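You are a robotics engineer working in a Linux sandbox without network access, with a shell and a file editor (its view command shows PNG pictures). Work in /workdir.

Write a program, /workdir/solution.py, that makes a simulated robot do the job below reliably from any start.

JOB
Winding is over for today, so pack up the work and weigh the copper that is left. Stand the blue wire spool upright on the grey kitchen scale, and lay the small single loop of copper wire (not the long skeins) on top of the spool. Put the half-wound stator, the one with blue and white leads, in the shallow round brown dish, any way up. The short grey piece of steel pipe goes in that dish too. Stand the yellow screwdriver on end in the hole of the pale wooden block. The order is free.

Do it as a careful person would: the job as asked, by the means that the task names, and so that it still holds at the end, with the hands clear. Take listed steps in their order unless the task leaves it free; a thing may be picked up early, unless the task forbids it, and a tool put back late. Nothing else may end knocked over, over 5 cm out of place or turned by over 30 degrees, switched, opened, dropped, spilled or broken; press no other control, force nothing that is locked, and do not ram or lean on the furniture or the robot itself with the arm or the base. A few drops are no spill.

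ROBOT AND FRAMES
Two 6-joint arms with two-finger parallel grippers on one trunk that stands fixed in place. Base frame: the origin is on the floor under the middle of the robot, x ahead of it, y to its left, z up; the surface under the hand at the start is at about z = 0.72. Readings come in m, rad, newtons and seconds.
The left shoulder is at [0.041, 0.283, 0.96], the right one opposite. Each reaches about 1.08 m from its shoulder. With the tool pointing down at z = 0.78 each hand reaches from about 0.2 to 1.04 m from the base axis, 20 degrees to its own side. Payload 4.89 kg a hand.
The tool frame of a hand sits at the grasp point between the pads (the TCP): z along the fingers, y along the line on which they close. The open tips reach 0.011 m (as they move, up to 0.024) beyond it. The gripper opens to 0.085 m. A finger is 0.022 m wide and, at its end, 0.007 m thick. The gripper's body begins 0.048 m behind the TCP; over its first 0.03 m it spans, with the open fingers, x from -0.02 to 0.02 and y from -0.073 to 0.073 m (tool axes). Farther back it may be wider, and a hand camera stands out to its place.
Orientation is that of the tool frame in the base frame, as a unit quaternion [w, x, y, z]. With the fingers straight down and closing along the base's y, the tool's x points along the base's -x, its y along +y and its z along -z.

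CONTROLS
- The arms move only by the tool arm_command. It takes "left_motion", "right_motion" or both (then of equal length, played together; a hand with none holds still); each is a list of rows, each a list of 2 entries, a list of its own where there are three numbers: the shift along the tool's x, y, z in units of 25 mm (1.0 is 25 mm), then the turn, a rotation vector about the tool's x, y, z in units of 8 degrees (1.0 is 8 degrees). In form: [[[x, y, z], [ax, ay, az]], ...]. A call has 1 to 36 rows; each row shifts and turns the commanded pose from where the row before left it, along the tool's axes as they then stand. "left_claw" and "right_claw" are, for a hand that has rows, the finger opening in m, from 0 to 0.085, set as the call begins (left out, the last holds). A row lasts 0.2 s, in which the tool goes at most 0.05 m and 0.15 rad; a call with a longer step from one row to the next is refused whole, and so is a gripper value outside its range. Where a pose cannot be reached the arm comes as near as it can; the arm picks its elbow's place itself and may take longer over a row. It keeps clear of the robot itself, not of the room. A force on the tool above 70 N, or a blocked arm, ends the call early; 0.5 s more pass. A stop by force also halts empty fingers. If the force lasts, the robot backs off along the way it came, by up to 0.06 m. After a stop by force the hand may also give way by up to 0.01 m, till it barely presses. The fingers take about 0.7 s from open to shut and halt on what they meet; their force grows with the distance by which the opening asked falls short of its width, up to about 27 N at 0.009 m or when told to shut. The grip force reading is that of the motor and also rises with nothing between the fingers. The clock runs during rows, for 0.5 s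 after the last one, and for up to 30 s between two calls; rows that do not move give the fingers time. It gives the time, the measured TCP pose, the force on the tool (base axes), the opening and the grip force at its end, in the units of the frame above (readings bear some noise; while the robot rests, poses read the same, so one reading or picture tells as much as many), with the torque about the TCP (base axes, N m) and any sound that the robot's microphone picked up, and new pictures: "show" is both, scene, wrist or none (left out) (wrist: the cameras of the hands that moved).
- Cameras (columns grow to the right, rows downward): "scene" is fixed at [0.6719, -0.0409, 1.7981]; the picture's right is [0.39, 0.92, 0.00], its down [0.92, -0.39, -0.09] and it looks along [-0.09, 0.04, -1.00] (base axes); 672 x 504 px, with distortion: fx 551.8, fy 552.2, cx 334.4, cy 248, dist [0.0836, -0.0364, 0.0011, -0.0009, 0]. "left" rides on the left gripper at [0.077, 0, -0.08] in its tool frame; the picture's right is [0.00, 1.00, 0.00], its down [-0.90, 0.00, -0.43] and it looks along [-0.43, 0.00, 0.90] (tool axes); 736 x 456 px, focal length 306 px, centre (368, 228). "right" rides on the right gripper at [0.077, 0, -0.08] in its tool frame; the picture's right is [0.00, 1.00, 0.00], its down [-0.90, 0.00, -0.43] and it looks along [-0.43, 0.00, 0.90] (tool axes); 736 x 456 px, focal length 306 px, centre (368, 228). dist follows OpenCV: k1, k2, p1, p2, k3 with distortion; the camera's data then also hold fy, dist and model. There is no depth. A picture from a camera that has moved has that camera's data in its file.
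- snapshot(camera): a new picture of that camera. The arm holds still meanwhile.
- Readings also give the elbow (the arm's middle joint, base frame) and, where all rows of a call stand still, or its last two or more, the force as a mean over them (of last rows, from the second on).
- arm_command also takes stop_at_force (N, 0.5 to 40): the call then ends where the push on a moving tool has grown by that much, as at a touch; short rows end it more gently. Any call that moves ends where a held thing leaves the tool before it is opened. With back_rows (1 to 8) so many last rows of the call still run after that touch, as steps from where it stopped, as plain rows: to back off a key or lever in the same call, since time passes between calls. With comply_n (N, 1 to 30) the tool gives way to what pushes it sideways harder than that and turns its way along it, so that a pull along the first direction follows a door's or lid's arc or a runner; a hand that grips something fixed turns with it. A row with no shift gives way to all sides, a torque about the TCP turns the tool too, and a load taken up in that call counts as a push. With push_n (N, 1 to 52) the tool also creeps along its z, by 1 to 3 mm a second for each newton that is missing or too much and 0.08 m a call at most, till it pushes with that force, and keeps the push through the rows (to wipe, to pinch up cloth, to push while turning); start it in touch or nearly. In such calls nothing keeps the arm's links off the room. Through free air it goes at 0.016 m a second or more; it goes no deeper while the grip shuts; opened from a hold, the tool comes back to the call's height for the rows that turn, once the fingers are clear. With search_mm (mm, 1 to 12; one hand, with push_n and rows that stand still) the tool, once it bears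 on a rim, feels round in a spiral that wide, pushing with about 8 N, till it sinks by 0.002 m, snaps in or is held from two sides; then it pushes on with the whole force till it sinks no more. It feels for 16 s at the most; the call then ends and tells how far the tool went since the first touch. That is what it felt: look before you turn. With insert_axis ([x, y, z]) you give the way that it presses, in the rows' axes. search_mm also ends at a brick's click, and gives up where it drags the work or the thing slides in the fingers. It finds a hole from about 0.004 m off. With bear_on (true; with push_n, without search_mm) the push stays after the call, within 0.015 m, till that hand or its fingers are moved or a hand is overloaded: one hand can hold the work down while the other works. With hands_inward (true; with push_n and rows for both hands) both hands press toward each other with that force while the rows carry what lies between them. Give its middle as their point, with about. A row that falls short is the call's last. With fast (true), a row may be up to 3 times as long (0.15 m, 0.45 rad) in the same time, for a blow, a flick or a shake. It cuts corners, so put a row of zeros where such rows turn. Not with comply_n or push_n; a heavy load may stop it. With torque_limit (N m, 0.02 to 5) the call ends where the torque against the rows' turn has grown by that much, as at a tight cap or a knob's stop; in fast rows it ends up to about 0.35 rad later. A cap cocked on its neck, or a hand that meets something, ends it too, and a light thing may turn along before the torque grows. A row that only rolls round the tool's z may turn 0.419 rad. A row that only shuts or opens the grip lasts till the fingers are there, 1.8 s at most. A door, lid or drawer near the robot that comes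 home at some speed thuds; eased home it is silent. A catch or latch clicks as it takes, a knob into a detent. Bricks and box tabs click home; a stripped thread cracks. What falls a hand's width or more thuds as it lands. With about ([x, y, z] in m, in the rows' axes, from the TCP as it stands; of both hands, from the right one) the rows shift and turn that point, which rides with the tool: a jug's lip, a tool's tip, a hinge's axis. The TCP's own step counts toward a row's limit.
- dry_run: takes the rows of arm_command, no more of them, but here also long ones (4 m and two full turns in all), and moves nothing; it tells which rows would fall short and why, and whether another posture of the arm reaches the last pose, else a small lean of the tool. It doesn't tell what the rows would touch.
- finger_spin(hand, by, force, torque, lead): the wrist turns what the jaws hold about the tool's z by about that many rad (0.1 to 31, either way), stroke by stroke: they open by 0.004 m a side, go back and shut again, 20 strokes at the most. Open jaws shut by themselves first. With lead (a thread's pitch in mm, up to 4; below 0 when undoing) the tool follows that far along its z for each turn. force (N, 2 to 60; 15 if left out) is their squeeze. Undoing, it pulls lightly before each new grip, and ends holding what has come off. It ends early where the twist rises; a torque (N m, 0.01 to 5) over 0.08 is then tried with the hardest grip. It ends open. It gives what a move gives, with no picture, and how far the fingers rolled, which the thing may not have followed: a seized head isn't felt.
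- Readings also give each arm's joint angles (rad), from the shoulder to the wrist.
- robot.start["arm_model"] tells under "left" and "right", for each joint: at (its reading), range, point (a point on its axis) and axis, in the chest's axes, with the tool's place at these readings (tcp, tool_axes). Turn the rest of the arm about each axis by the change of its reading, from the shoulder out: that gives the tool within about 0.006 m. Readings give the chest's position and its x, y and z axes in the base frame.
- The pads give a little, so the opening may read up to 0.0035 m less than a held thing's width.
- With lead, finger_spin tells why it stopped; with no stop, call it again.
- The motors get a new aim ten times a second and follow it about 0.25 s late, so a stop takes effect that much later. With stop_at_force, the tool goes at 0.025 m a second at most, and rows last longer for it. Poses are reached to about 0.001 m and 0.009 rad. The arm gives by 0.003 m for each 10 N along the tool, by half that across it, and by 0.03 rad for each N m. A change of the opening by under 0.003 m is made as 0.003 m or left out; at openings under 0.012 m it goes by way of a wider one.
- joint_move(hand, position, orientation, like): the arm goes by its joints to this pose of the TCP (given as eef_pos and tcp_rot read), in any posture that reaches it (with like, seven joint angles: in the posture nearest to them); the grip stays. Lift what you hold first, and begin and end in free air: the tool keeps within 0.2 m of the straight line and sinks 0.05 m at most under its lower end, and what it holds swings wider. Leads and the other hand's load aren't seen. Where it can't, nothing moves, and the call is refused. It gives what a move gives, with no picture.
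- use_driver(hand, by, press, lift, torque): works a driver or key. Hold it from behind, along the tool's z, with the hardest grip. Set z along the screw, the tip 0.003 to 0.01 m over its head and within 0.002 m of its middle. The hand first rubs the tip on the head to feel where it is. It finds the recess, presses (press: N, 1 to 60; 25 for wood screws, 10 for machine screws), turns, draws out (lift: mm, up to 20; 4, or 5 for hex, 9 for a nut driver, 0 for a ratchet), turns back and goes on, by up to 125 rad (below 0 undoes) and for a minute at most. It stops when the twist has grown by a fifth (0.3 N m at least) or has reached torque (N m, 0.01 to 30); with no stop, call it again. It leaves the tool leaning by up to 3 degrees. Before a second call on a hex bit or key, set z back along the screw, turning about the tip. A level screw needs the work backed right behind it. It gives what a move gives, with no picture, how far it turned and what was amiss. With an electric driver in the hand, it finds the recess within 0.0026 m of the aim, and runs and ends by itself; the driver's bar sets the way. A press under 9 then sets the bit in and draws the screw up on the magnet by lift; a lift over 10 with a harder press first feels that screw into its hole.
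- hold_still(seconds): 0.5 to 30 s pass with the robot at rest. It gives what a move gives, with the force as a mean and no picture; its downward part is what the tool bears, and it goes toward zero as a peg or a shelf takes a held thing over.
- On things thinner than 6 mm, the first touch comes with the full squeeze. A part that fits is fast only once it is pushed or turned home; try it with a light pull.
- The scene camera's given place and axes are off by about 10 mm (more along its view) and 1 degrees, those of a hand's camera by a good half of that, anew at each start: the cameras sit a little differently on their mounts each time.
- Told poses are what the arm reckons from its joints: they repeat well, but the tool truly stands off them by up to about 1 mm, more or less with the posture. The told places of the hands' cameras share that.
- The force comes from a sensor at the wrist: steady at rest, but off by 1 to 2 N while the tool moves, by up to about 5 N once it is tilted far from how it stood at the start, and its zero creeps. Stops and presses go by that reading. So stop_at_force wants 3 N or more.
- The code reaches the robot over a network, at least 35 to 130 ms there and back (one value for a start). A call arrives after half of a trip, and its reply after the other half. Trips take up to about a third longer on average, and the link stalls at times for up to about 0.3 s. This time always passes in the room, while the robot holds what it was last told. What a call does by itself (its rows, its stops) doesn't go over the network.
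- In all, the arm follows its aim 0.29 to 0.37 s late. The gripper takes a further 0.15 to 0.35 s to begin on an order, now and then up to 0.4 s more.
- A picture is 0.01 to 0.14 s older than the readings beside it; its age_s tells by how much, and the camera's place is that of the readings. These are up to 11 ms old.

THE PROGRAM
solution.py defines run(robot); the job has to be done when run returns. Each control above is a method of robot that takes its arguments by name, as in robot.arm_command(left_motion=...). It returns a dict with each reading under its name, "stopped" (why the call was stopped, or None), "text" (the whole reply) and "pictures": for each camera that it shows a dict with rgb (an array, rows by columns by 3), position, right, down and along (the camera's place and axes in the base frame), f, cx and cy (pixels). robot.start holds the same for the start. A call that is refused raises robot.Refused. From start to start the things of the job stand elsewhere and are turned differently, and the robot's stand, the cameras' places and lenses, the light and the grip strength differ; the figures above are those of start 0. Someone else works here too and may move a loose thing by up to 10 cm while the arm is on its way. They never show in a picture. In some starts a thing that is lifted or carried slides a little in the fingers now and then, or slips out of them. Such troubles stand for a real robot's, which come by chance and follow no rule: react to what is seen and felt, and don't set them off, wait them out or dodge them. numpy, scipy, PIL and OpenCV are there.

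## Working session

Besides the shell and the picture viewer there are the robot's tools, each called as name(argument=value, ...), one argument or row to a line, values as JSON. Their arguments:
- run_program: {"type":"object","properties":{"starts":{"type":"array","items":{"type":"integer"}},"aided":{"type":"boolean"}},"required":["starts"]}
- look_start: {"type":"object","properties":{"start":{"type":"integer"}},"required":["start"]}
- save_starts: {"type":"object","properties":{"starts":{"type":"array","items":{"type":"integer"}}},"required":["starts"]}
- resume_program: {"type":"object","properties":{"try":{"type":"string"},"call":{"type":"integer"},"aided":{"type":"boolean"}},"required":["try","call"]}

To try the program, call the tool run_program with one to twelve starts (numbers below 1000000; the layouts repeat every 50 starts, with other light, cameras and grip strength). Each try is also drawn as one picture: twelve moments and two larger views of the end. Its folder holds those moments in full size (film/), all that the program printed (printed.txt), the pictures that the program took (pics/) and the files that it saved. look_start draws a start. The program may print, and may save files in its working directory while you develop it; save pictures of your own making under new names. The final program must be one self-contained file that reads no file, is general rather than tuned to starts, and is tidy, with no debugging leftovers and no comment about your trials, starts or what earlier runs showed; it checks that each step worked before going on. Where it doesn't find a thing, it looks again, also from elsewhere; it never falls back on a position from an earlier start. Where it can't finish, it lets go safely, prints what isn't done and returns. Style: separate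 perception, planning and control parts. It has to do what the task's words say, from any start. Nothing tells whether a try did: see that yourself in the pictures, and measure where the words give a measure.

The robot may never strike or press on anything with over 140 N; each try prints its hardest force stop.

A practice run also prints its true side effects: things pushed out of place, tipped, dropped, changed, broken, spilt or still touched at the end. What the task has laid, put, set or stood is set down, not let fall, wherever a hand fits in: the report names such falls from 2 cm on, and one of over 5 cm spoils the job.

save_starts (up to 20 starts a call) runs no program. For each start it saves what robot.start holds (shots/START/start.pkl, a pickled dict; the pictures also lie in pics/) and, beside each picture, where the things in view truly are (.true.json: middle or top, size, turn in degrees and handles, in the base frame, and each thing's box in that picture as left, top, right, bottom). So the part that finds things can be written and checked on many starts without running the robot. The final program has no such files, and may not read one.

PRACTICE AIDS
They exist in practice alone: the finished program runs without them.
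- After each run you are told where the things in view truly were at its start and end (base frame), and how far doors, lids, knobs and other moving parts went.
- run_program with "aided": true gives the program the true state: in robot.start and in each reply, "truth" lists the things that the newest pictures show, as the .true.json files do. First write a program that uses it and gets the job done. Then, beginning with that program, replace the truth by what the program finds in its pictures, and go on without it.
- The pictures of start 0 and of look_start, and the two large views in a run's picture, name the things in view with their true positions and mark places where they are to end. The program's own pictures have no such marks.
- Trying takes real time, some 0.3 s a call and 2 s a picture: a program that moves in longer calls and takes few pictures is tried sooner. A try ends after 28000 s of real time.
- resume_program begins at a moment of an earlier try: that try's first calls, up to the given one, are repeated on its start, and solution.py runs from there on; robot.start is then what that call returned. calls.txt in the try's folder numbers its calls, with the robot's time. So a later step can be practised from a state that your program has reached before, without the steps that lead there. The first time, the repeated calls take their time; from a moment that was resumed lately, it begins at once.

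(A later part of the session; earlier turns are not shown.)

```bash
cd /workdir; ls runs/031_start43 runs/031_start43/film; cat runs/031_start43/printed.txt; cmp solution.py /tmp/sol_before.py && echo same
```

```text
runs/031_start43:
calls.txt
film
film.png
pics
printed.txt
solution.py

runs/031_start43/film:
00_0s.png
01_27s.png
02_82s.png
03_149s.png
04_188s.png
05_251s.png
06_322s.png
07_403s.png
08_501s.png
09_660s.png
10_827s.png
11_987s.png
Setback with the spool: it is caught on something.
Setback with the spool: it is caught on something.
Setback with the spool: it is caught on something.
Setback with the spool: something was in the way.
The job is done.
same
```

View /workdir/runs/031_start43/film.png

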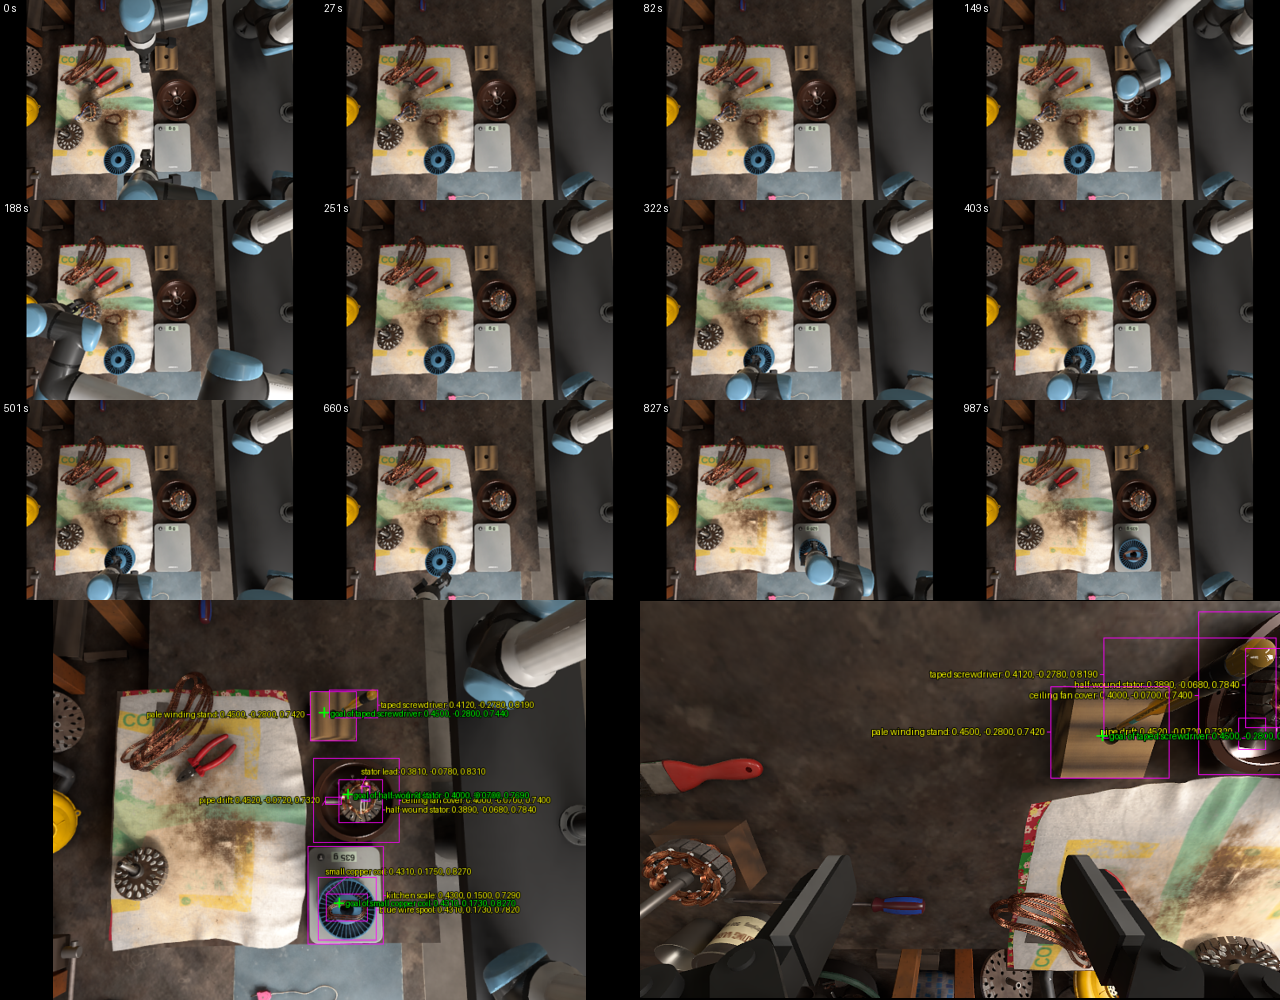

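View /workdir/runs/031_start48/film.png

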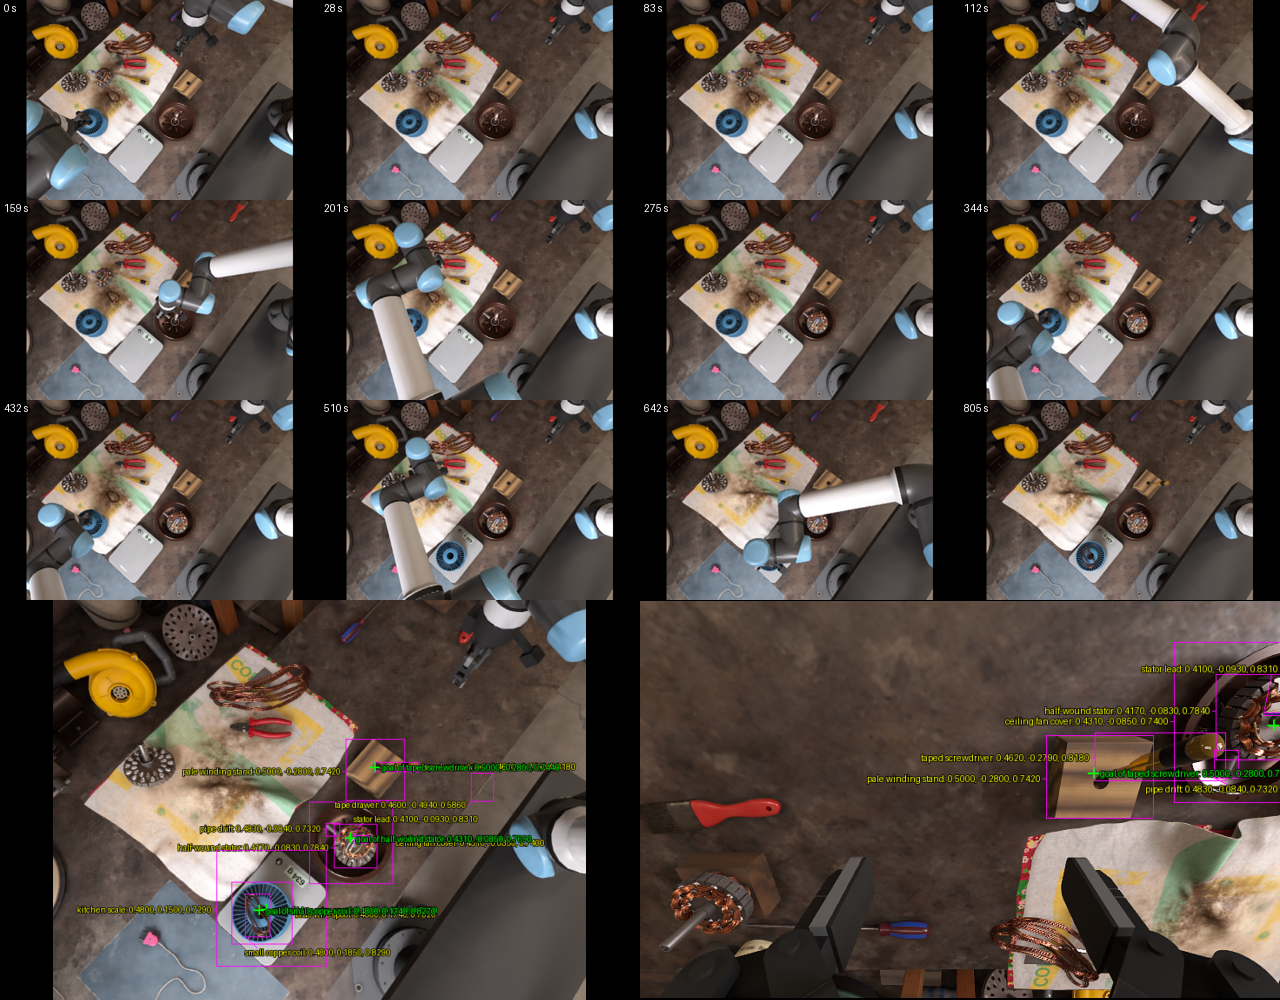

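```bash
cd /workdir; grep -n "caught on something\|in the way\|ATTEMPTS\|TRIES" solution.py; head -c 1500 runs/031_start43/calls.txt; echo; python3 - <<'E'
import cv2,glob,numpy as np
ims=[]
for s in [42,43,44,45,46,47,48,49,301,312,324,338]:
    f=sorted(glob.glob(f'runs/031_start{s}/film/*.png'))[-1]
    im=cv2.imread(f); im=cv2.resize(im,(504,378),interpolation=cv2.INTER_AREA)
    cv2.putText(im,str(s),(8,24),0,0.8,(0,255,255),2); ims.append(im)
m=np.vstack([np.hstack(ims[i:i+3]) for i in range(0,12,3)])
cv2.imwrite('/tmp/ends031.png',m)
E
```

```text
835:        """Move through the poses; with `touch`, slowly and giving up at anything in the way."""
837:            raise Setback("something was in the way")
1279:            raise Setback("it is caught on something")
1424:ATTEMPTS = 8
1429:    for attempt in range(ATTEMPTS):
1 2.7 s arm_command
2 4.4 s arm_command
3 4.4 s snapshot
4 7.9 s arm_command
5 8.0 s snapshot
6 13.0 s arm_command
7 13.1 s snapshot
8 16.2 s arm_command
9 16.2 s snapshot
10 19.5 s arm_command
11 19.6 s snapshot
12 22.9 s arm_command
13 22.9 s snapshot
14 26.9 s arm_command
15 29.7 s arm_command
16 29.8 s snapshot
17 33.3 s arm_command
18 33.4 s snapshot
19 38.6 s arm_command
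20 38.7 s snapshot
21 41.8 s arm_command
22 41.8 s snapshot
23 45.1 s arm_command
24 45.1 s snapshot
25 48.4 s arm_command
26 48.5 s snapshot
27 82.4 s arm_command
28 85.5 s arm_command
29 85.5 s snapshot
30 88.4 s arm_command
31 88.5 s snapshot
32 91.4 s arm_command
33 91.4 s snapshot
34 105.6 s arm_command
35 105.6 s snapshot
36 108.3 s arm_command
37 108.4 s snapshot
38 111.1 s arm_command
39 111.1 s snapshot
40 115.5 s arm_command
41 115.5 s dry_run
42 117.0 s arm_command
43 120.6 s arm_command
44 120.7 s snapshot
45 126.0 s arm_command
46 128.7 s arm_command
47 130.6 s arm_command
48 148.6 s arm_command
49 148.6 s snapshot
50 153.0 s arm_command
51 155.4 s arm_command
52 156.9 s arm_command
53 158.8 s arm_command
54 161.5 s arm_command
55 161.5 s snapshot
56 164.2 s arm_command
57 164.2 s snapshot
58 166.9 s arm_command
59 167.0 s snapshot
60 174.6 s arm_command
61 174.6 s snapshot
62 177.5 s arm_command
63 177.6 s snapshot
64 180.4 s arm_command
65 180.5 s snapshot
66 184.1 s arm_command
67 188.2 s arm_command
68 188.2 s snapshot
69 190.1 s arm_command
70 190.1 s snapshot
71 193.6 s arm_command
72
```

View /tmp/ends031.png

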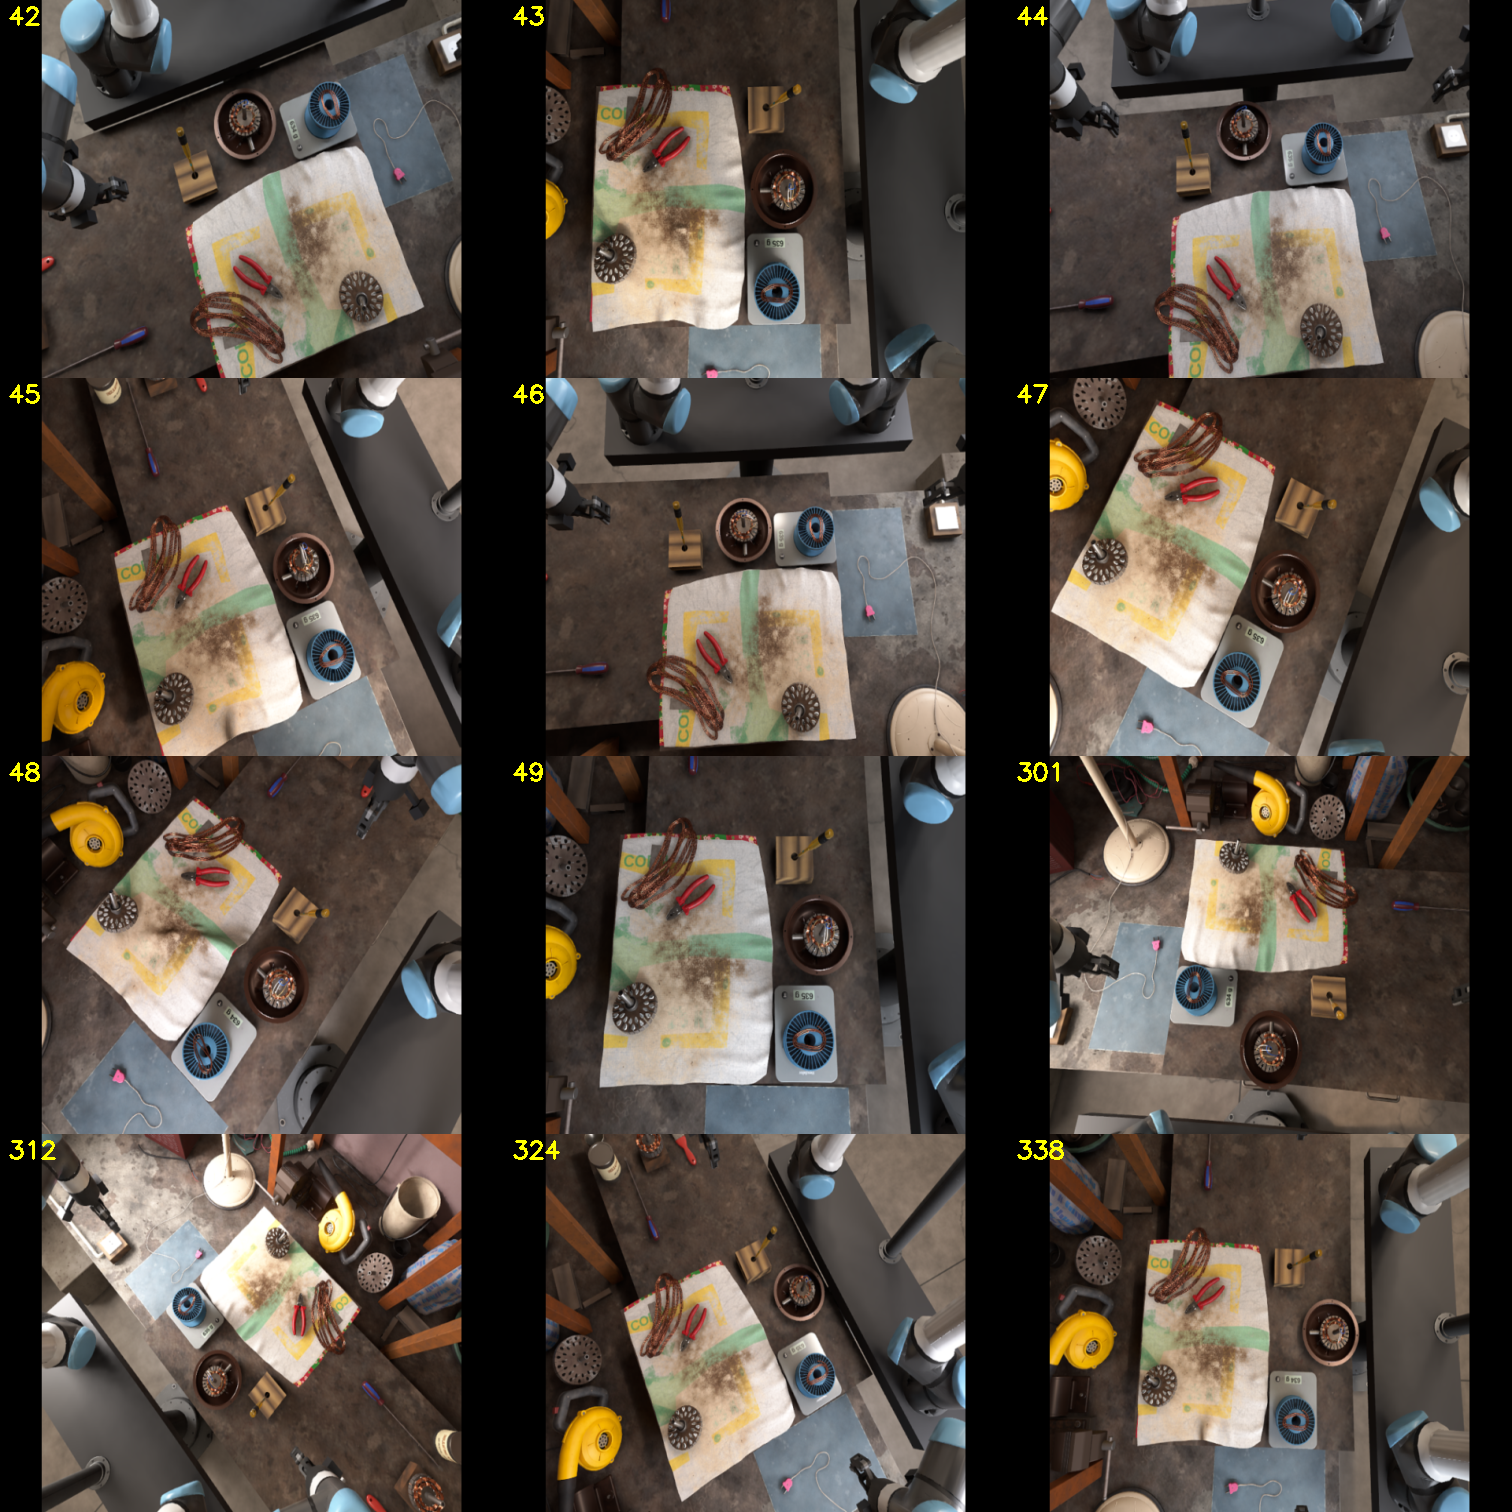

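```bash
cd /workdir; sed -n 740,1130p solution.py
```

```text
    for start, end in itertools.pairwise(poses):
        shift, rotation = start.local(end.point), start.turn_to(end)
        count = int(max(np.linalg.norm(shift) / pace, np.linalg.norm(rotation) / twist)) + 1
        for k in range(count):
            done = Rotation.from_rotvec(rotation * k / count, degrees=True)
            rows.append([(done.inv().apply(shift) / count / 0.025).tolist(), (rotation / count / 8).tolist()])
    return rows


@dataclass
class Load:
    """What a hand holds: its hull in tool axes, the openings that it fills, and the way it has come."""
    hull: np.ndarray
    widths: tuple
    trail: list


class Hand:
    """One arm with its gripper and camera."""

    def __init__(self, robot, side, readings):
        self.robot, self.side, self.readings = robot, side, readings
        self.outward = 1 if side == "left" else -1
        self.mount_error = np.zeros(6)
        self.load = None

    @property
    def pose(self):
        w, x, y, z = self.readings[f"{self.side}_tcp_rot"]
        return Pose(np.array(self.readings[f"{self.side}_eef_pos"]), Rotation.from_quat([x, y, z, w]).as_matrix())

    @property
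    def width(self):
        return self.readings[f"{self.side}_width"]

    @property
    def grip_force(self):
        return self.readings[f"{self.side}_finger_force"]

    def is_at(self, pose):
        return (np.linalg.norm(self.pose.point - pose.point) < 0.008
                and np.linalg.norm(self.pose.turn_to(pose)) < 4)

    def fingers(self):
        """Convex bodies that cover the fingers."""
        half = self.width / 2
        pad = np.array(list(itertools.product((-0.012, 0.012), (half - 0.001, half + 0.013),
                                              (-0.02, tip_reach(self.width) + 0.001))))
        links = np.array([(x, y, z) for x in (-0.02, 0.02) for y, z in (
            (half, -0.022), (half + 0.022, -0.016), (half + 0.04, -0.04), (0, -0.06), (0.075, -0.06))])
        return [self.pose.place(body * [1, side, 1]) for body in (pad, links) for side in (1, -1)]

    def view(self, hidden=()):
        """A new picture, in which the hand's fingers, its load and the `hidden` bodies are masked."""
        blockers = [*self.fingers(), *hidden] + ([self.pose.place(self.load.hull)] if self.load else [])
        view = View(self.side, self.robot.snapshot(camera=self.side)["pictures"][self.side], blockers)
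        view.mount(self.mount_error)
        return view

    def reaches(self, poses):
        rows = rows_along([self.pose, *poses], pace=0.12, twist=25)
        return len(rows) <= 36 and "fall short" not in self.robot.dry_run(**{f"{self.side}_motion": rows})["text"]

    def play(self, rows, opening=None, touch=None):
        """Run the rows. Tells whether a push of `touch` newtons ended them."""
        options = {f"{self.side}_claw": opening, "stop_at_force": touch}
        options = {name: value for name, value in options.items() if value is not None}
        for first in range(0, len(rows), 36):
            self.readings.update(self.robot.arm_command(**{f"{self.side}_motion": rows[first:first + 36]}, **options))
            stopped = self.readings["stopped"]
            self.check_load(stopped)
            if stopped and "as was asked" not in stopped:
                raise Setback(f"the {self.side} arm was stopped: {stopped}")
            if stopped:
                return True
        return False

    def feels_load(self):
        return self.width >= self.load.widths[0] and self.grip_force > LEAST_GRIP

    def check_load(self, stopped):
        """A thing that has only slid is felt again once the fingers have settled."""
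        if self.load and (not self.feels_load() or "left the tool" in (stopped or "")):
            self.readings.update(self.robot.hold_still(seconds=2))
            if not self.feels_load():
                self.load = None
                raise Setback("it slipped out of the fingers")

    def feel(self, *poses, touch, pace=0.003, opening=None):
        """Move through the poses till something is touched, and tell whether it was."""
        if self.load:
            self.load.trail += [self.pose, *poses[:-1]]
        return self.play(rows_along([self.pose, *poses], pace), opening, touch)

    def move(self, *poses, touch=None, pace=0.04, opening=None):
        """Move through the poses; with `touch`, slowly and giving up at anything in the way."""
        if self.feel(*poses, touch=touch, pace=pace, opening=opening):
            raise Setback("something was in the way")
        if not self.is_at(poses[-1]):
            raise Setback("a pose was out of reach")

    def approach(self, pose, opening=None):
        """Come as near to a pose as the arm can, and settle."""
        self.play(rows_along([self.pose, pose], 0.04) + [STILL] * 2, opening)

    def rest(self, seconds=1.0):
        """Hold still, and give the mean force on the tool."""
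        self.readings.update(self.robot.hold_still(seconds=seconds))
        self.check_load(self.readings["stopped"])
        return np.array(self.readings[f"{self.side}_force"])

    def grip(self, opening, widths, hull):
        """Close on a thing that should leave the fingers between `widths` apart."""
        self.play([STILL] * 8, opening)
        if not widths[0] <= self.width <= widths[1]:
            raise Setback(f"the fingers closed to {self.width * 1000:.0f} mm")
        self.load = Load(self.pose.local(hull), widths, [])

    def open(self, opening):
        self.load = None
        self.play([STILL] * 7, opening)


# ======================================================================
# Planning
# ======================================================================

# The radius and the height of each thing as it stands or lies.
SIZES = {"spool": (0.063, 0.088), "scale": (0.11, 0.018), "dish": (0.101, 0.04), "block": (0.07, 0.045),
         "loop": (0.041, 0.008), "pipe": (0.022, 0.017), "stator": (0.055, 0.135), "screwdriver": (0.1, 0.022)}
# For things that others can rest on: how far from their middle, and how high over their foot.
TOPS = {"spool": (0.05, 0.088), "scale": (0.095, 0.018), "dish": (0.09, 0.007), "block": (0.06, 0.045)}
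WORK_CENTRE, WORK_HALF = np.array([0.62, 0.0, 0.0]), 0.46
# Views of the left hand, mirrored for the right: aim x, aim y, distance, tool yaw, slant of the sight line.
SURVEY = ((0.40, 0.14, 0.38, 0, 0), (0.52, 0.08, 0.30, -80, 20), (0.62, 0.16, 0.36, 60, 15),
          (0.76, 0.06, 0.30, 0, 38), (0.78, 0.10, 0.34, -70, 15), (0.82, 0.14, 0.36, 0, 5))


class Lost(Setback):
    """A thing is nowhere to be seen, though the whole bench has been searched."""


class Bench:
    """Knows where things are, and moves the hands about to find out."""

    def __init__(self, robot):
        readings = dict(robot.start)
        self.hands = [Hand(robot, side, readings) for side in ("left", "right")]
        self.table = NOMINAL_TABLE
        self.overview, self.close_up = [], []
        self.seen = {}
        self.expected = {}

    @property
    def travel_height(self):
        return self.table + 0.24

    def other(self, hand):
        return self.hands[hand is self.hands[0]]

    def hands_for(self, point):
        """Both hands, the one on the point's side first."""
        return self.hands if point[1] > -0.03 else self.hands[::-1]

    def rise(self, hand):
        if hand.pose.point[2] < self.travel_height - 0.01:
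            hand.approach(hand.pose.at_height(self.travel_height))

    def park(self, hand):
        aside = Pose(np.array([0.45, 0.47 * hand.outward, self.table + 0.3]), downward())
        if not hand.is_at(aside):
            self.rise(hand)
            hand.approach(aside, WIDE_OPEN)

    def call(self, hand):
        """Make room for this hand, unless the other one is busy."""
        if not self.other(hand).load:
            self.park(self.other(hand))

    def make_ready(self, hand):
        """Make room for this hand, and draw it in if its arm is stretched."""
        self.call(hand)
        if hand.pose.point[0] > 0.78:
            hand.approach(Pose(np.array([0.74, hand.pose.point[1], self.travel_height]), downward()))

    def look(self, hand, aim, distance, yaw, slant):
        """A view of `aim` along a line that slants toward the heading `yaw`."""
        axes = downward(yaw, slant - 13)
        pose = Pose(aim - distance * downward(yaw, slant)[:, 2] - axes @ CAMERA_IN_TOOL, axes)
        self.call(hand)
        if hand.pose.point[2] < self.table + 0.16:
            self.rise(hand)
        hand.approach(pose, WIDE_OPEN)
        return hand.view(self.other(hand).fingers() if self.other(hand).load else ())

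    def survey(self, hands, variation=0):
        """Look over the whole bench; each variation does it from other places."""
        self.overview = []
        for hand in hands:
            for x, y, distance, yaw, slant in SURVEY:
                aim = np.array([x - 0.04 * variation, (y + 0.1 * variation) * hand.outward, self.table])
                self.overview.append(self.look(hand, aim, distance + 0.04 * variation, yaw * hand.outward, slant))

    def start(self):
        """Survey the bench, calibrate the cameras on it, and note where the large things are."""
        self.survey(self.hands[::-1])
        errors, self.table = calibrate(self.overview)
        for hand in self.hands:
            hand.mount_error = errors[hand.side]
        for name in ("spool", "scale", "dish", "block", "stator"):
            self.note(name, self.clues(name))

    def note(self, name, sightings):
        """Keep the best of the sightings if it is sure, and tell whether it is."""
        sure = bool(sightings) and sightings[0].score >= SURE[name]
        if sure:
            self.seen[name] = sightings[0]
        return sure

    def update(self, name, views):
        """Note a known thing anew if these views show it, and tell whether they do."""
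        return self.note(name, find(name, views, self.seen[name].point, 0.125, self.table, count=2))

    def clues(self, name):
        """The places where the overview shows something like this thing."""
        return find(name, self.overview, WORK_CENTRE, WORK_HALF, self.table, count=10 if name == "pipe" else 4)

    def foot(self, name):
        """The height on which a level thing rests."""
        return self.seen[name].point[2] - SHAPES[name].rise

    def support(self, name, point):
        """The height of what the named thing would rest on at this point."""
        return max([self.table] + [self.foot(base) + height for base, (radius, height) in TOPS.items()
                                   if base in self.seen and base != name and (name not in TOPS or name == "spool")
                                   and level_distance(point, self.seen[base].point) < radius])

    def examine(self, name, point, hand):
        """Look closely about a point, and give the best sighting of the thing there, if any."""
        distance = 0.25 if name in ("pipe", "loop") else 0.29 if name in ("stator", "spool", "screwdriver") else 0.35
        angles = ((-55, 5), (0, 10), (55, 5)) if name == "pipe" else ((-55, 22), (0, 8), (55, 22))
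        aim = at_height(point, self.support(name, point) + SIZES[name][1] / 2)
        self.close_up = [self.look(hand, aim, distance, yaw * hand.outward, slant) for yaw, slant in angles]
        supports = {self.support(name, place) for place in level_grid(point, 0.12, 0, 0.02).reshape(-1, 3)}
        sightings = [sighting for support in supports
                     for sighting in find(name, self.close_up, point, 0.125, support, count=3)
                     if name in ("stator", "screwdriver") or self.support(name, sighting.point) == support]
        return next((sighting for sighting in best_first(sightings) if sighting.score >= SURE[name]), None)

    def places_for(self, name, hands):
        """Where to look for a thing: where it should be, then wherever a survey shows its like."""
        if name in self.expected:
            yield self.expected.pop(name)
        if name in self.seen:
            yield middle_of(name, self.seen[name])
        else:
            yield from (middle_of(name, clue) for clue in self.clues(name)[:3])
        for variation in (0, 1):
            print(f"Looking over the bench for the {name}.")
            self.survey(hands, variation)
            yield from (middle_of(name, clue) for clue in self.clues(name)[:3])

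    def locate(self, name):
        free = [hand for hand in self.hands if not hand.load]
        for point in self.places_for(name, free):
            hand = next(hand for hand in self.hands_for(point) if hand in free)
            sighting = self.examine(name, point, hand)
            if sighting and level_distance(middle_of(name, sighting), point) > 0.04:
                sighting = self.examine(name, middle_of(name, sighting), hand)
            if sighting:
                self.seen[name] = sighting
                return sighting
        raise Lost(f"the {name} was not found")

    def still_there(self, name, hand):
        return match_in_place(name, hand.view(), self.seen[name]) >= 0.8 * SURE[name]

    def clear_height(self, name, start, end):
        """The height at which the foot of a carried thing passes over all that is on its way."""
        tops = [self.support(other, sighting.point) + SIZES[other][1] for other, sighting in self.seen.items()
                if other != name and distance_to_way(middle_of(other, sighting), start, end) < SIZES[other][0] + 0.07]
        return max(tops + [self.table + 0.025]) + 0.016


def middle_of(name, sighting):
    return sighting.place([0, 0, 0.097]) if name == "screwdriver" else sighting.point


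class Transfer:
    """One thing that is to be taken up and set down on or in a target."""
    thing = target = goal = None
    opening = None          # of the fingers, to pass round the thing
    squeeze = 0.0           # the opening that is asked for to hold it
    widths = None           # between which the fingers stand while they hold it
    hang = 0.028            # how far its foot is under the tool's origin
    hover = 0.07            # how far above the grasp the hand takes its last look
    leeway = 0.05           # how much lower than planned it may come to rest
    touch = 4               # the force at which a guarded move stops
    stays_visible = True

    def __init__(self, bench):
        self.bench, self.hand = bench, None
        self.inside = None      # the thing's frame, told in the tool's
        self.misses = []
        self.headroom = 0.0

    def grasps(self, thing, hand):
        """Tool poses at which the hand can take the thing, best first."""
        raise NotImplementedError

    def hull(self, thing):
        """Points about the thing as it lies."""
        raise NotImplementedError

    def drop_pose(self, target, held):
        """The tool's pose when the thing rests at its goal, given the pose in which it is carried."""
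        raise NotImplementedError

    def is_done(self):
        raise NotImplementedError

    def carried(self, thing, grasp):
        """The tool's pose once the thing is ready to be lifted."""
        return grasp

    def lift(self, thing, hand):
        hand.move(self.carried(thing, hand.pose).shifted(0.02 * UP), pace=0.004)

    def route(self, held, drop):
        """The way from where the thing was taken to just above its goal."""
        height = self.bench.clear_height(self.thing, held.point, drop.point) + self.hang + self.headroom
        height = max(height, held.point[2], drop.point[2] + 0.018)
        return [held.at_height(height), drop.at_height(height)]

    def hands(self, point, target):
        return self.bench.hands_for(point)

    def plan(self, thing, target):
        """The first hand and grasp that reach all the way, leaving out those that have failed here."""
        point = middle_of(self.thing, thing)
        self.misses = [miss for miss in self.misses if level_distance(miss[0], point) < 0.01]
        choices = [(hand, number, grasp) for hand in self.hands(point, target)
                   for number, grasp in enumerate(self.grasps(thing, hand))]
        for hand, number, grasp in sorted(choices, key=lambda c: sum(m[1:] == c[:2] for m in self.misses)):
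            self.bench.make_ready(hand)
            self.inside = grasp.relative(thing)
            held = self.carried(thing, grasp)
            drop = self.drop_pose(target, held)
            if hand.reaches([*self.way_in(grasp), grasp, *self.route(held, drop), drop]):
                self.misses.append((point, hand, number))
                return hand, grasp
        raise Setback("no hand reaches it")

    def way_in(self, grasp):
        """A pose high over the grasp, and the one from which the fingers go straight in."""
        hovering = grasp.shifted(-self.hover * grasp.axes[:, 2])
        return hovering.at_height(max(hovering.point[2], self.bench.table + 0.17)), hovering

    def take(self, thing, hand, grasp):
        overhead, hovering = self.way_in(grasp)
        hand.move(overhead, opening=self.opening)
        hand.move(hovering, touch=self.touch)
        if not self.bench.still_there(self.thing, hand):
            raise Setback("it is no longer where it was seen")
        self.reach_in(hand, grasp)
        hand.grip(self.squeeze, self.widths, self.hull(thing))

    def reach_in(self, hand, grasp):
        if hand.feel(grasp, touch=self.touch) and np.linalg.norm(hand.pose.point - grasp.point) > 0.005:
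            raise Setback("the fingers met something above it")

    def carry(self, hand):
        """Bring the thing over its goal, and find the target anew if it has been moved meanwhile."""
        held = hand.pose
        for _ in range(2):
            drop = self.drop_pose(self.bench.seen[self.target], held)
            route = self.route(held, drop)
            if hand.feel(*route, touch=self.touch + 2, pace=0.04) or not hand.is_at(route[-1]):
                self.headroom += 0.05
                raise Setback("its way was barred")
            if self.bench.still_there(self.target, hand):
                return drop
            hand.move(route[0], touch=self.touch + 2)
            self.bench.locate(self.target)
            self.bench.call(hand)
        raise Setback(f"the {self.target} is not where it was seen")

    def set_down(self, hand, drop):
        """Lower it till it rests. A touch that comes early may be a mere jolt, so it is felt for again."""
        for _ in range(3):
            if not hand.feel(drop.shifted(-self.leeway * UP), touch=self.touch):
```

```bash
cd /workdir; sed -n 1130,1467p solution.py
```

```text
            if not hand.feel(drop.shifted(-self.leeway * UP), touch=self.touch):
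                raise Setback(f"the {self.target} was not felt under it")
            if hand.pose.point[2] < drop.point[2] + 0.004:
                break
        if hand.pose.point[2] > drop.point[2] + 0.02:
            raise Setback("it met something above its goal")

    def release(self, hand):
        hand.open(self.opening)
        hand.approach(hand.pose.shifted(-0.05 * hand.pose.axes[:, 2]))

    def perform(self):
        target = self.bench.locate(self.target)
        thing = self.bench.locate(self.thing)
        self.hand, grasp = self.plan(thing, target)
        self.take(thing, self.hand, grasp)
        self.misses.pop()
        self.lift(thing, self.hand)
        self.set_down(self.hand, self.carry(self.hand))
        self.let_go()

    def let_go(self):
        """Leave the thing where the hand is, and draw back."""
        hand, self.hand = self.hand, None
        self.bench.expected[self.thing] = hand.pose.point
        self.release(hand)
        self.bench.rise(hand)

    def put_back(self, hand):
        """Take the thing back the way it came; where that is barred, lower it till it rests."""
        way = hand.load.trail[::-1]
        self.bench.call(hand)
        try:
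            if way:
                hand.move(*way[:-1], way[-1].at_height(min(way[-1].point[2] + 0.015, way[0].point[2])))
        finally:
            if hand.load:
                hand.feel(hand.pose.at_height(self.bench.table), touch=self.touch)

    def back_out(self):
        """After a setback: put down what is still held, and draw back."""
        if self.hand and self.hand.load:
            try:
                self.put_back(self.hand)
            except Setback as trouble:
                print(f"While putting the {self.thing} back, {trouble}.")
        if self.hand:
            self.let_go()


def both_ways(yaw):
    """The two tool yaws that close along the same line, the lesser turn first."""
    return sorted((wrap(yaw), wrap(yaw + 180)), key=abs)


class PipeIntoDish(Transfer):
    thing, target, goal = "pipe", "dish", "the pipe in the dish"
    opening, widths = 0.027, (0.0125, 0.0195)
    stays_visible = False

    def grasps(self, thing, hand):
        return [Pose(thing.point + 0.02 * UP, downward(yaw)) for yaw in both_ways(thing.yaw)]

    def hull(self, thing):
        return cylinder(thing.place([-0.022, 0, 0]), thing.place([0.022, 0, 0]), 0.009)

    def drop_pose(self, target, held):
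        """Near the wall, which leaves the middle to the stator."""
        return Pose(at_height(target.point + 0.058 * X, self.bench.table + 0.037), downward())

    def is_done(self):
        pipe = self.bench.locate("pipe")
        self.bench.update("dish", self.bench.close_up)
        return level_distance(pipe.point, self.bench.seen["dish"].point) < 0.085


class StatorIntoDish(Transfer):
    """Takes it by the shaft, beside the leads, and rights it on its stub before lifting."""
    thing, target, goal = "stator", "dish", "the stator in the dish"
    opening, widths = 0.05, (0.0105, 0.016)
    hang, touch = 0.106, 5

    def grasps(self, thing, hand):
        """Along the shaft if the arm reaches that far; else upright, or leaning away from the robot."""
        shaft = thing.axes[:, 2]
        level = np.cross(UP, shaft) if shaft[2] < 0.97 else thing.axes[:, 1]
        choices = [tool_axes(fingers, side * closing) for closing in (thing.axes[:, 1], level, np.cross(X, shaft))
                   for fingers in (-shaft, -shaft - UP, -UP, 0.2 * X - UP, 0.4 * X - UP) for side in (1, -1)]
        return [Pose(thing.place([0, 0, 0.038]) - 0.008 * axes[:, 2], axes)
                for axes in sorted(choices, key=lambda axes: axes[1, 1] < 0) if axes[2, 2] < -0.8]

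    def hull(self, thing):
        return np.vstack([thing.place(STATOR_HULL), cylinder(thing.place([0, 0, -0.04]), thing.point, 0.056)])

    @staticmethod
    def righting(thing, grasp):
        tilt = angle_between(thing.axes[:, 2], UP)
        axis = np.cross(thing.axes[:, 2], UP)
        return grasp.arc(axis, tilt if tilt < 40 else 0, thing.place([0, 0, -0.06]))

    def carried(self, thing, grasp):
        return self.righting(thing, grasp)[-1]

    def lift(self, thing, hand):
        way = [pose.shifted(0.002 * UP) for pose in self.righting(thing, hand.pose)]
        hand.move(*way, way[-1].shifted(0.02 * UP), pace=0.004)

    def drop_pose(self, target, held):
        """A little off the middle, away from the pipe."""
        pipe = self.bench.seen.get("pipe", target)
        shaft = target.point + 0.012 * unit(at_height(target.point - pipe.point, 0))
        return held.shifted(shaft - held.place(self.inside.point)).at_height(self.bench.table + 0.004 + self.hang)

    def is_done(self):
        core = self.bench.locate("stator").place([0, 0, -0.03])
        self.bench.update("dish", self.bench.close_up)
        return level_distance(core, self.bench.seen["dish"].point) < 0.055 and core[2] < self.bench.table + 0.065


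class SpoolOntoScale(Transfer):
    """Takes it with one finger in its hole and the other on the rim of its upper flange."""
    thing, target, goal = "spool", "scale", "the spool on the scale"
    opening, widths = 0.066, (0.045, 0.058)
    hang, leeway, touch = 0.088, 0.014, 5
    off_centre = 0.0365
    empty_force = np.zeros(3)

    def grasps(self, thing, hand):
        return [Pose(thing.point + side * self.off_centre * heading(yaw + 90), downward(yaw))
                for side in (hand.outward, -hand.outward) for yaw in (0, 35, -35)]

    def hull(self, thing):
        return cylinder(thing.point, thing.point - self.hang * UP, 0.065)

    def reach_in(self, hand, grasp):
        self.empty_force = hand.rest()
        super().reach_in(hand, grasp)

    def lift(self, thing, hand):
        """Ease it off the cloth, which clings to it, and draw it out from under its neighbours."""
        for rise in (0.003, 0.001, 0.001, 0.002):
            hand.move(hand.pose.shifted(rise * UP))
            hand.rest(5)
        for _ in range(2):
            hand.move(hand.pose.shifted(0.004 * UP), pace=0.002)
            hand.rest()
        way = unit(at_height(self.pan() - thing.point, 0))
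        hand.move(hand.pose.shifted(0.025 * way + 0.006 * UP), pace=0.002, touch=self.touch)
        if level_distance(hand.rest(), self.empty_force) > 2:
            raise Setback("it is caught on something")
        hand.move(hand.pose.shifted(0.025 * way + 0.016 * UP), pace=0.003, touch=self.touch)

    def pan(self):
        """The middle of the scale's pan, clear of its display and its button."""
        return at_height(self.bench.seen["scale"].place([0.022, 0, 0]), self.bench.table + TOPS["scale"][1])

    def drop_pose(self, target, held):
        return held.shifted(self.pan() + self.hang * UP - held.place(self.inside.point))

    def release(self, hand):
        """It can wedge on the finger in its hole: push the finger through till its weight is gone."""
        if not hand.load:
            return super().release(hand)
        hand.approach(hand.pose.shifted(-0.003 * UP))
        hand.open(self.opening)
        resting = hand.pose
        for _ in range(4):
            hand.feel(resting.shifted(-0.008 * UP), touch=25)
            hand.feel(resting.shifted(0.009 * UP), touch=25)
            if hand.rest()[2] > self.empty_force[2] - 3:
                break
        hand.feel(resting.shifted(0.04 * UP), touch=4)

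    def is_done(self):
        spool = self.bench.locate("spool")
        return level_distance(spool.point, self.pan()) < 0.025


class LoopOntoSpool(Transfer):
    """Takes it across its width, at first with a squeeze from which it springs back."""
    thing, target, goal = "loop", "spool", "the wire loop on the spool"
    hang, touch = 0.024, 3
    # Opening and squeeze. A squeeze fans its turns out, so that the next has to be wider and firmer.
    grips = ((0.064, 0.033), (0.08, 0.024), (0.08, 0.024), (0.08, 0.016))
    squeezes = 0

    def plan(self, thing, target):
        self.opening, self.squeeze = self.grips[min(self.squeezes, len(self.grips) - 1)]
        self.widths = (self.squeeze - 0.008, self.squeeze + 0.008)
        return super().plan(thing, target)

    def grasps(self, thing, hand):
        return [Pose(thing.place([-0.003, 0, tip_reach(self.opening)]), downward(yaw)) for yaw in both_ways(thing.yaw)]

    def hull(self, thing):
        return cylinder(thing.place([-0.04, 0, 0]), thing.place([0.04, 0, 0]), 0.018)

    def reach_in(self, hand, grasp):
        """The wire is thin and the tips reach farther as they close: close by steps, brushing its support."""
        hand.move(grasp.shifted(0.003 * UP), touch=self.touch, pace=0.004)
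        if not hand.feel(grasp.shifted(-0.012 * UP), touch=self.touch, pace=0.001):
            raise Setback("the fingers did not meet what it lies on")
        floor = hand.pose.point[2] - tip_reach(hand.width) - 0.0005
        self.squeezes += 1
        for opening in np.linspace(self.opening, self.squeeze, round((self.opening - self.squeeze) / 0.006) + 1)[1:]:
            hand.approach(hand.pose.at_height(floor + tip_reach(opening)), opening)

    def drop_pose(self, target, held):
        return Pose(target.point + self.hang * UP, downward())

    def is_done(self):
        """Handling changes its shape, but on the blue spool its colour tells."""
        spool = self.bench.locate("spool")
        size, middle = reddish_patch(self.bench.close_up, spool.point, 0.058)
        return size > 0.0004 and level_distance(middle, spool.point) < 0.028


class ScrewdriverIntoBlock(Transfer):
    """Sets it in tip first, and leans it on the rim before letting go: from upright it can topple out."""
    thing, target, goal = "screwdriver", "block", "the screwdriver in the block"
    opening, widths = 0.034, (0.015, 0.0245)
    bore_depth, rest_lean = 0.034, 25
    facing = 0              # the heading from the bore to the wrist that holds it

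    def grasps(self, thing, hand):
        """Across the handle, with the camera toward its butt."""
        axes = tool_axes(-UP, np.cross(-UP, thing.axes[:, 2]))
        return [Pose(thing.place([0, 0, length]) - 0.017 * axes[:, 2], axes) for length in (0.133, 0.163, 0.118)]

    def hull(self, thing):
        return cylinder(thing.point, thing.place([0, 0, 0.194]), 0.002)

    def hands(self, point, target):
        return self.bench.hands_for(target.point)

    def plan(self, thing, target):
        outward = self.hands(thing.point, target)[0].outward
        for self.facing in (0, 45 * outward):
            with contextlib.suppress(Setback):
                return super().plan(thing, target)
        self.facing = 90 * outward
        return super().plan(thing, target)

    def pivot(self):
        """The middle of the bore."""
        return at_height(self.bench.seen["block"].point, self.bench.table + TOPS["block"][1] - self.bore_depth / 2)

    def drop_pose(self, target, held):
        """The screwdriver upright, with its tip on the floor of the bore."""
        axes = tool_axes(UP, heading(self.facing + 90)) @ self.inside.axes.T
        return Pose(self.pivot() - self.bore_depth / 2 * UP - axes @ self.inside.point, axes)

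    def route(self, held, drop):
        above = drop.shifted((self.bore_depth + 0.03) * UP)
        return [held.at_height(above.point[2]), Pose(above.point, downward(self.facing)), above]

    def watch(self, observer, yaws):
        """Views of the bore and what is above it, from the observer's side."""
        return [self.bench.look(observer, self.pivot() + 0.05 * UP, 0.36, yaw, 40) for yaw in yaws]

    def carry(self, hand):
        """Bring it over the bore, and aim its tip with the other hand's camera."""
        observer = self.bench.other(hand)
        across = min(both_ways(self.facing + 90), key=lambda yaw: abs(yaw + 60 * observer.outward))
        hand.move(*self.route(hand.pose, self.drop_pose(None, None)), pace=0.02)
        for _ in range(4):
            views = self.watch(observer, [across])
            held = find_held_screwdriver(views, hand.pose.carrying(self.inside))
            if held.score < SURE["held screwdriver"]:
                continue
            self.inside = hand.pose.relative(held)
            if not self.bench.update("block", views):
                self.bench.locate("block")
            drop = self.drop_pose(None, None)
            if level_distance(held.point, self.pivot()) < 0.0025 and angle_between(held.axes[:, 2], UP) < 2.3:
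                return drop
            if level_distance(drop.point, hand.pose.point) > 0.02:
                self.bench.park(observer)
            hand.move(drop.shifted((self.bore_depth + 0.025) * UP), pace=0.01)
        raise Setback("its tip could not be aimed at the bore")

    def set_down(self, hand, drop):
        hand.move(drop.at_height(hand.pose.point[2]))
        super().set_down(hand, drop)
        lifted = hand.pose.shifted(0.002 * UP)
        hand.move(lifted, *lifted.arc(heading(self.facing - 90), self.rest_lean, self.pivot()), pace=0.004)
        hand.feel(hand.pose.shifted(-0.012 * hand.pose.carrying(self.inside).axes[:, 2]), touch=3, pace=0.0015)

    def is_done(self):
        observer = self.bench.hands_for(self.pivot())[1]
        views = self.watch(observer, [-90 * observer.outward, -60 * observer.outward])
        return find_standing_screwdriver(views, self.pivot()).score >= SURE["standing screwdriver"]


ATTEMPTS = 8


def accomplish(transfer, check_first):
    """Try till the transfer is seen to be done, and tell whether it is."""
    for attempt in range(ATTEMPTS):
        try:
            if attempt or not check_first:
                transfer.perform()
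            if transfer.is_done():
                return True
            print(f"The {transfer.thing} has not ended where it should.")
        except Setback as trouble:
            print(f"Setback with the {transfer.thing}: {trouble}.")
            transfer.back_out()
            if isinstance(trouble, Lost):
                break
    return False


def run(robot):
    bench = Bench(robot)
    transfers = [kind(bench) for kind in (PipeIntoDish, StatorIntoDish, SpoolOntoScale, LoopOntoSpool,
                                          ScrewdriverIntoBlock)]
    done = dict.fromkeys((transfer.thing for transfer in transfers), False)
    try:
        bench.start()
        for transfer in transfers:
            if done.get(transfer.target, True):
                done[transfer.thing] = accomplish(transfer, check_first=False)
        for transfer in transfers[:-1]:
            if done[transfer.thing] and transfer.stays_visible:
                done[transfer.thing] = accomplish(transfer, check_first=True)
    except (Setback, robot.Refused) as trouble:
        print(f"Giving up: {trouble}.")
    try:
        for transfer in transfers:
            transfer.back_out()
        for hand in bench.hands:
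            bench.park(hand)
    except (Setback, robot.Refused) as trouble:
        print(f"While drawing back, {trouble}.")
    missing = [transfer.goal for transfer in transfers if not done[transfer.thing]]
    print(f"Not done: {', '.join(missing)}." if missing else "The job is done.")
```

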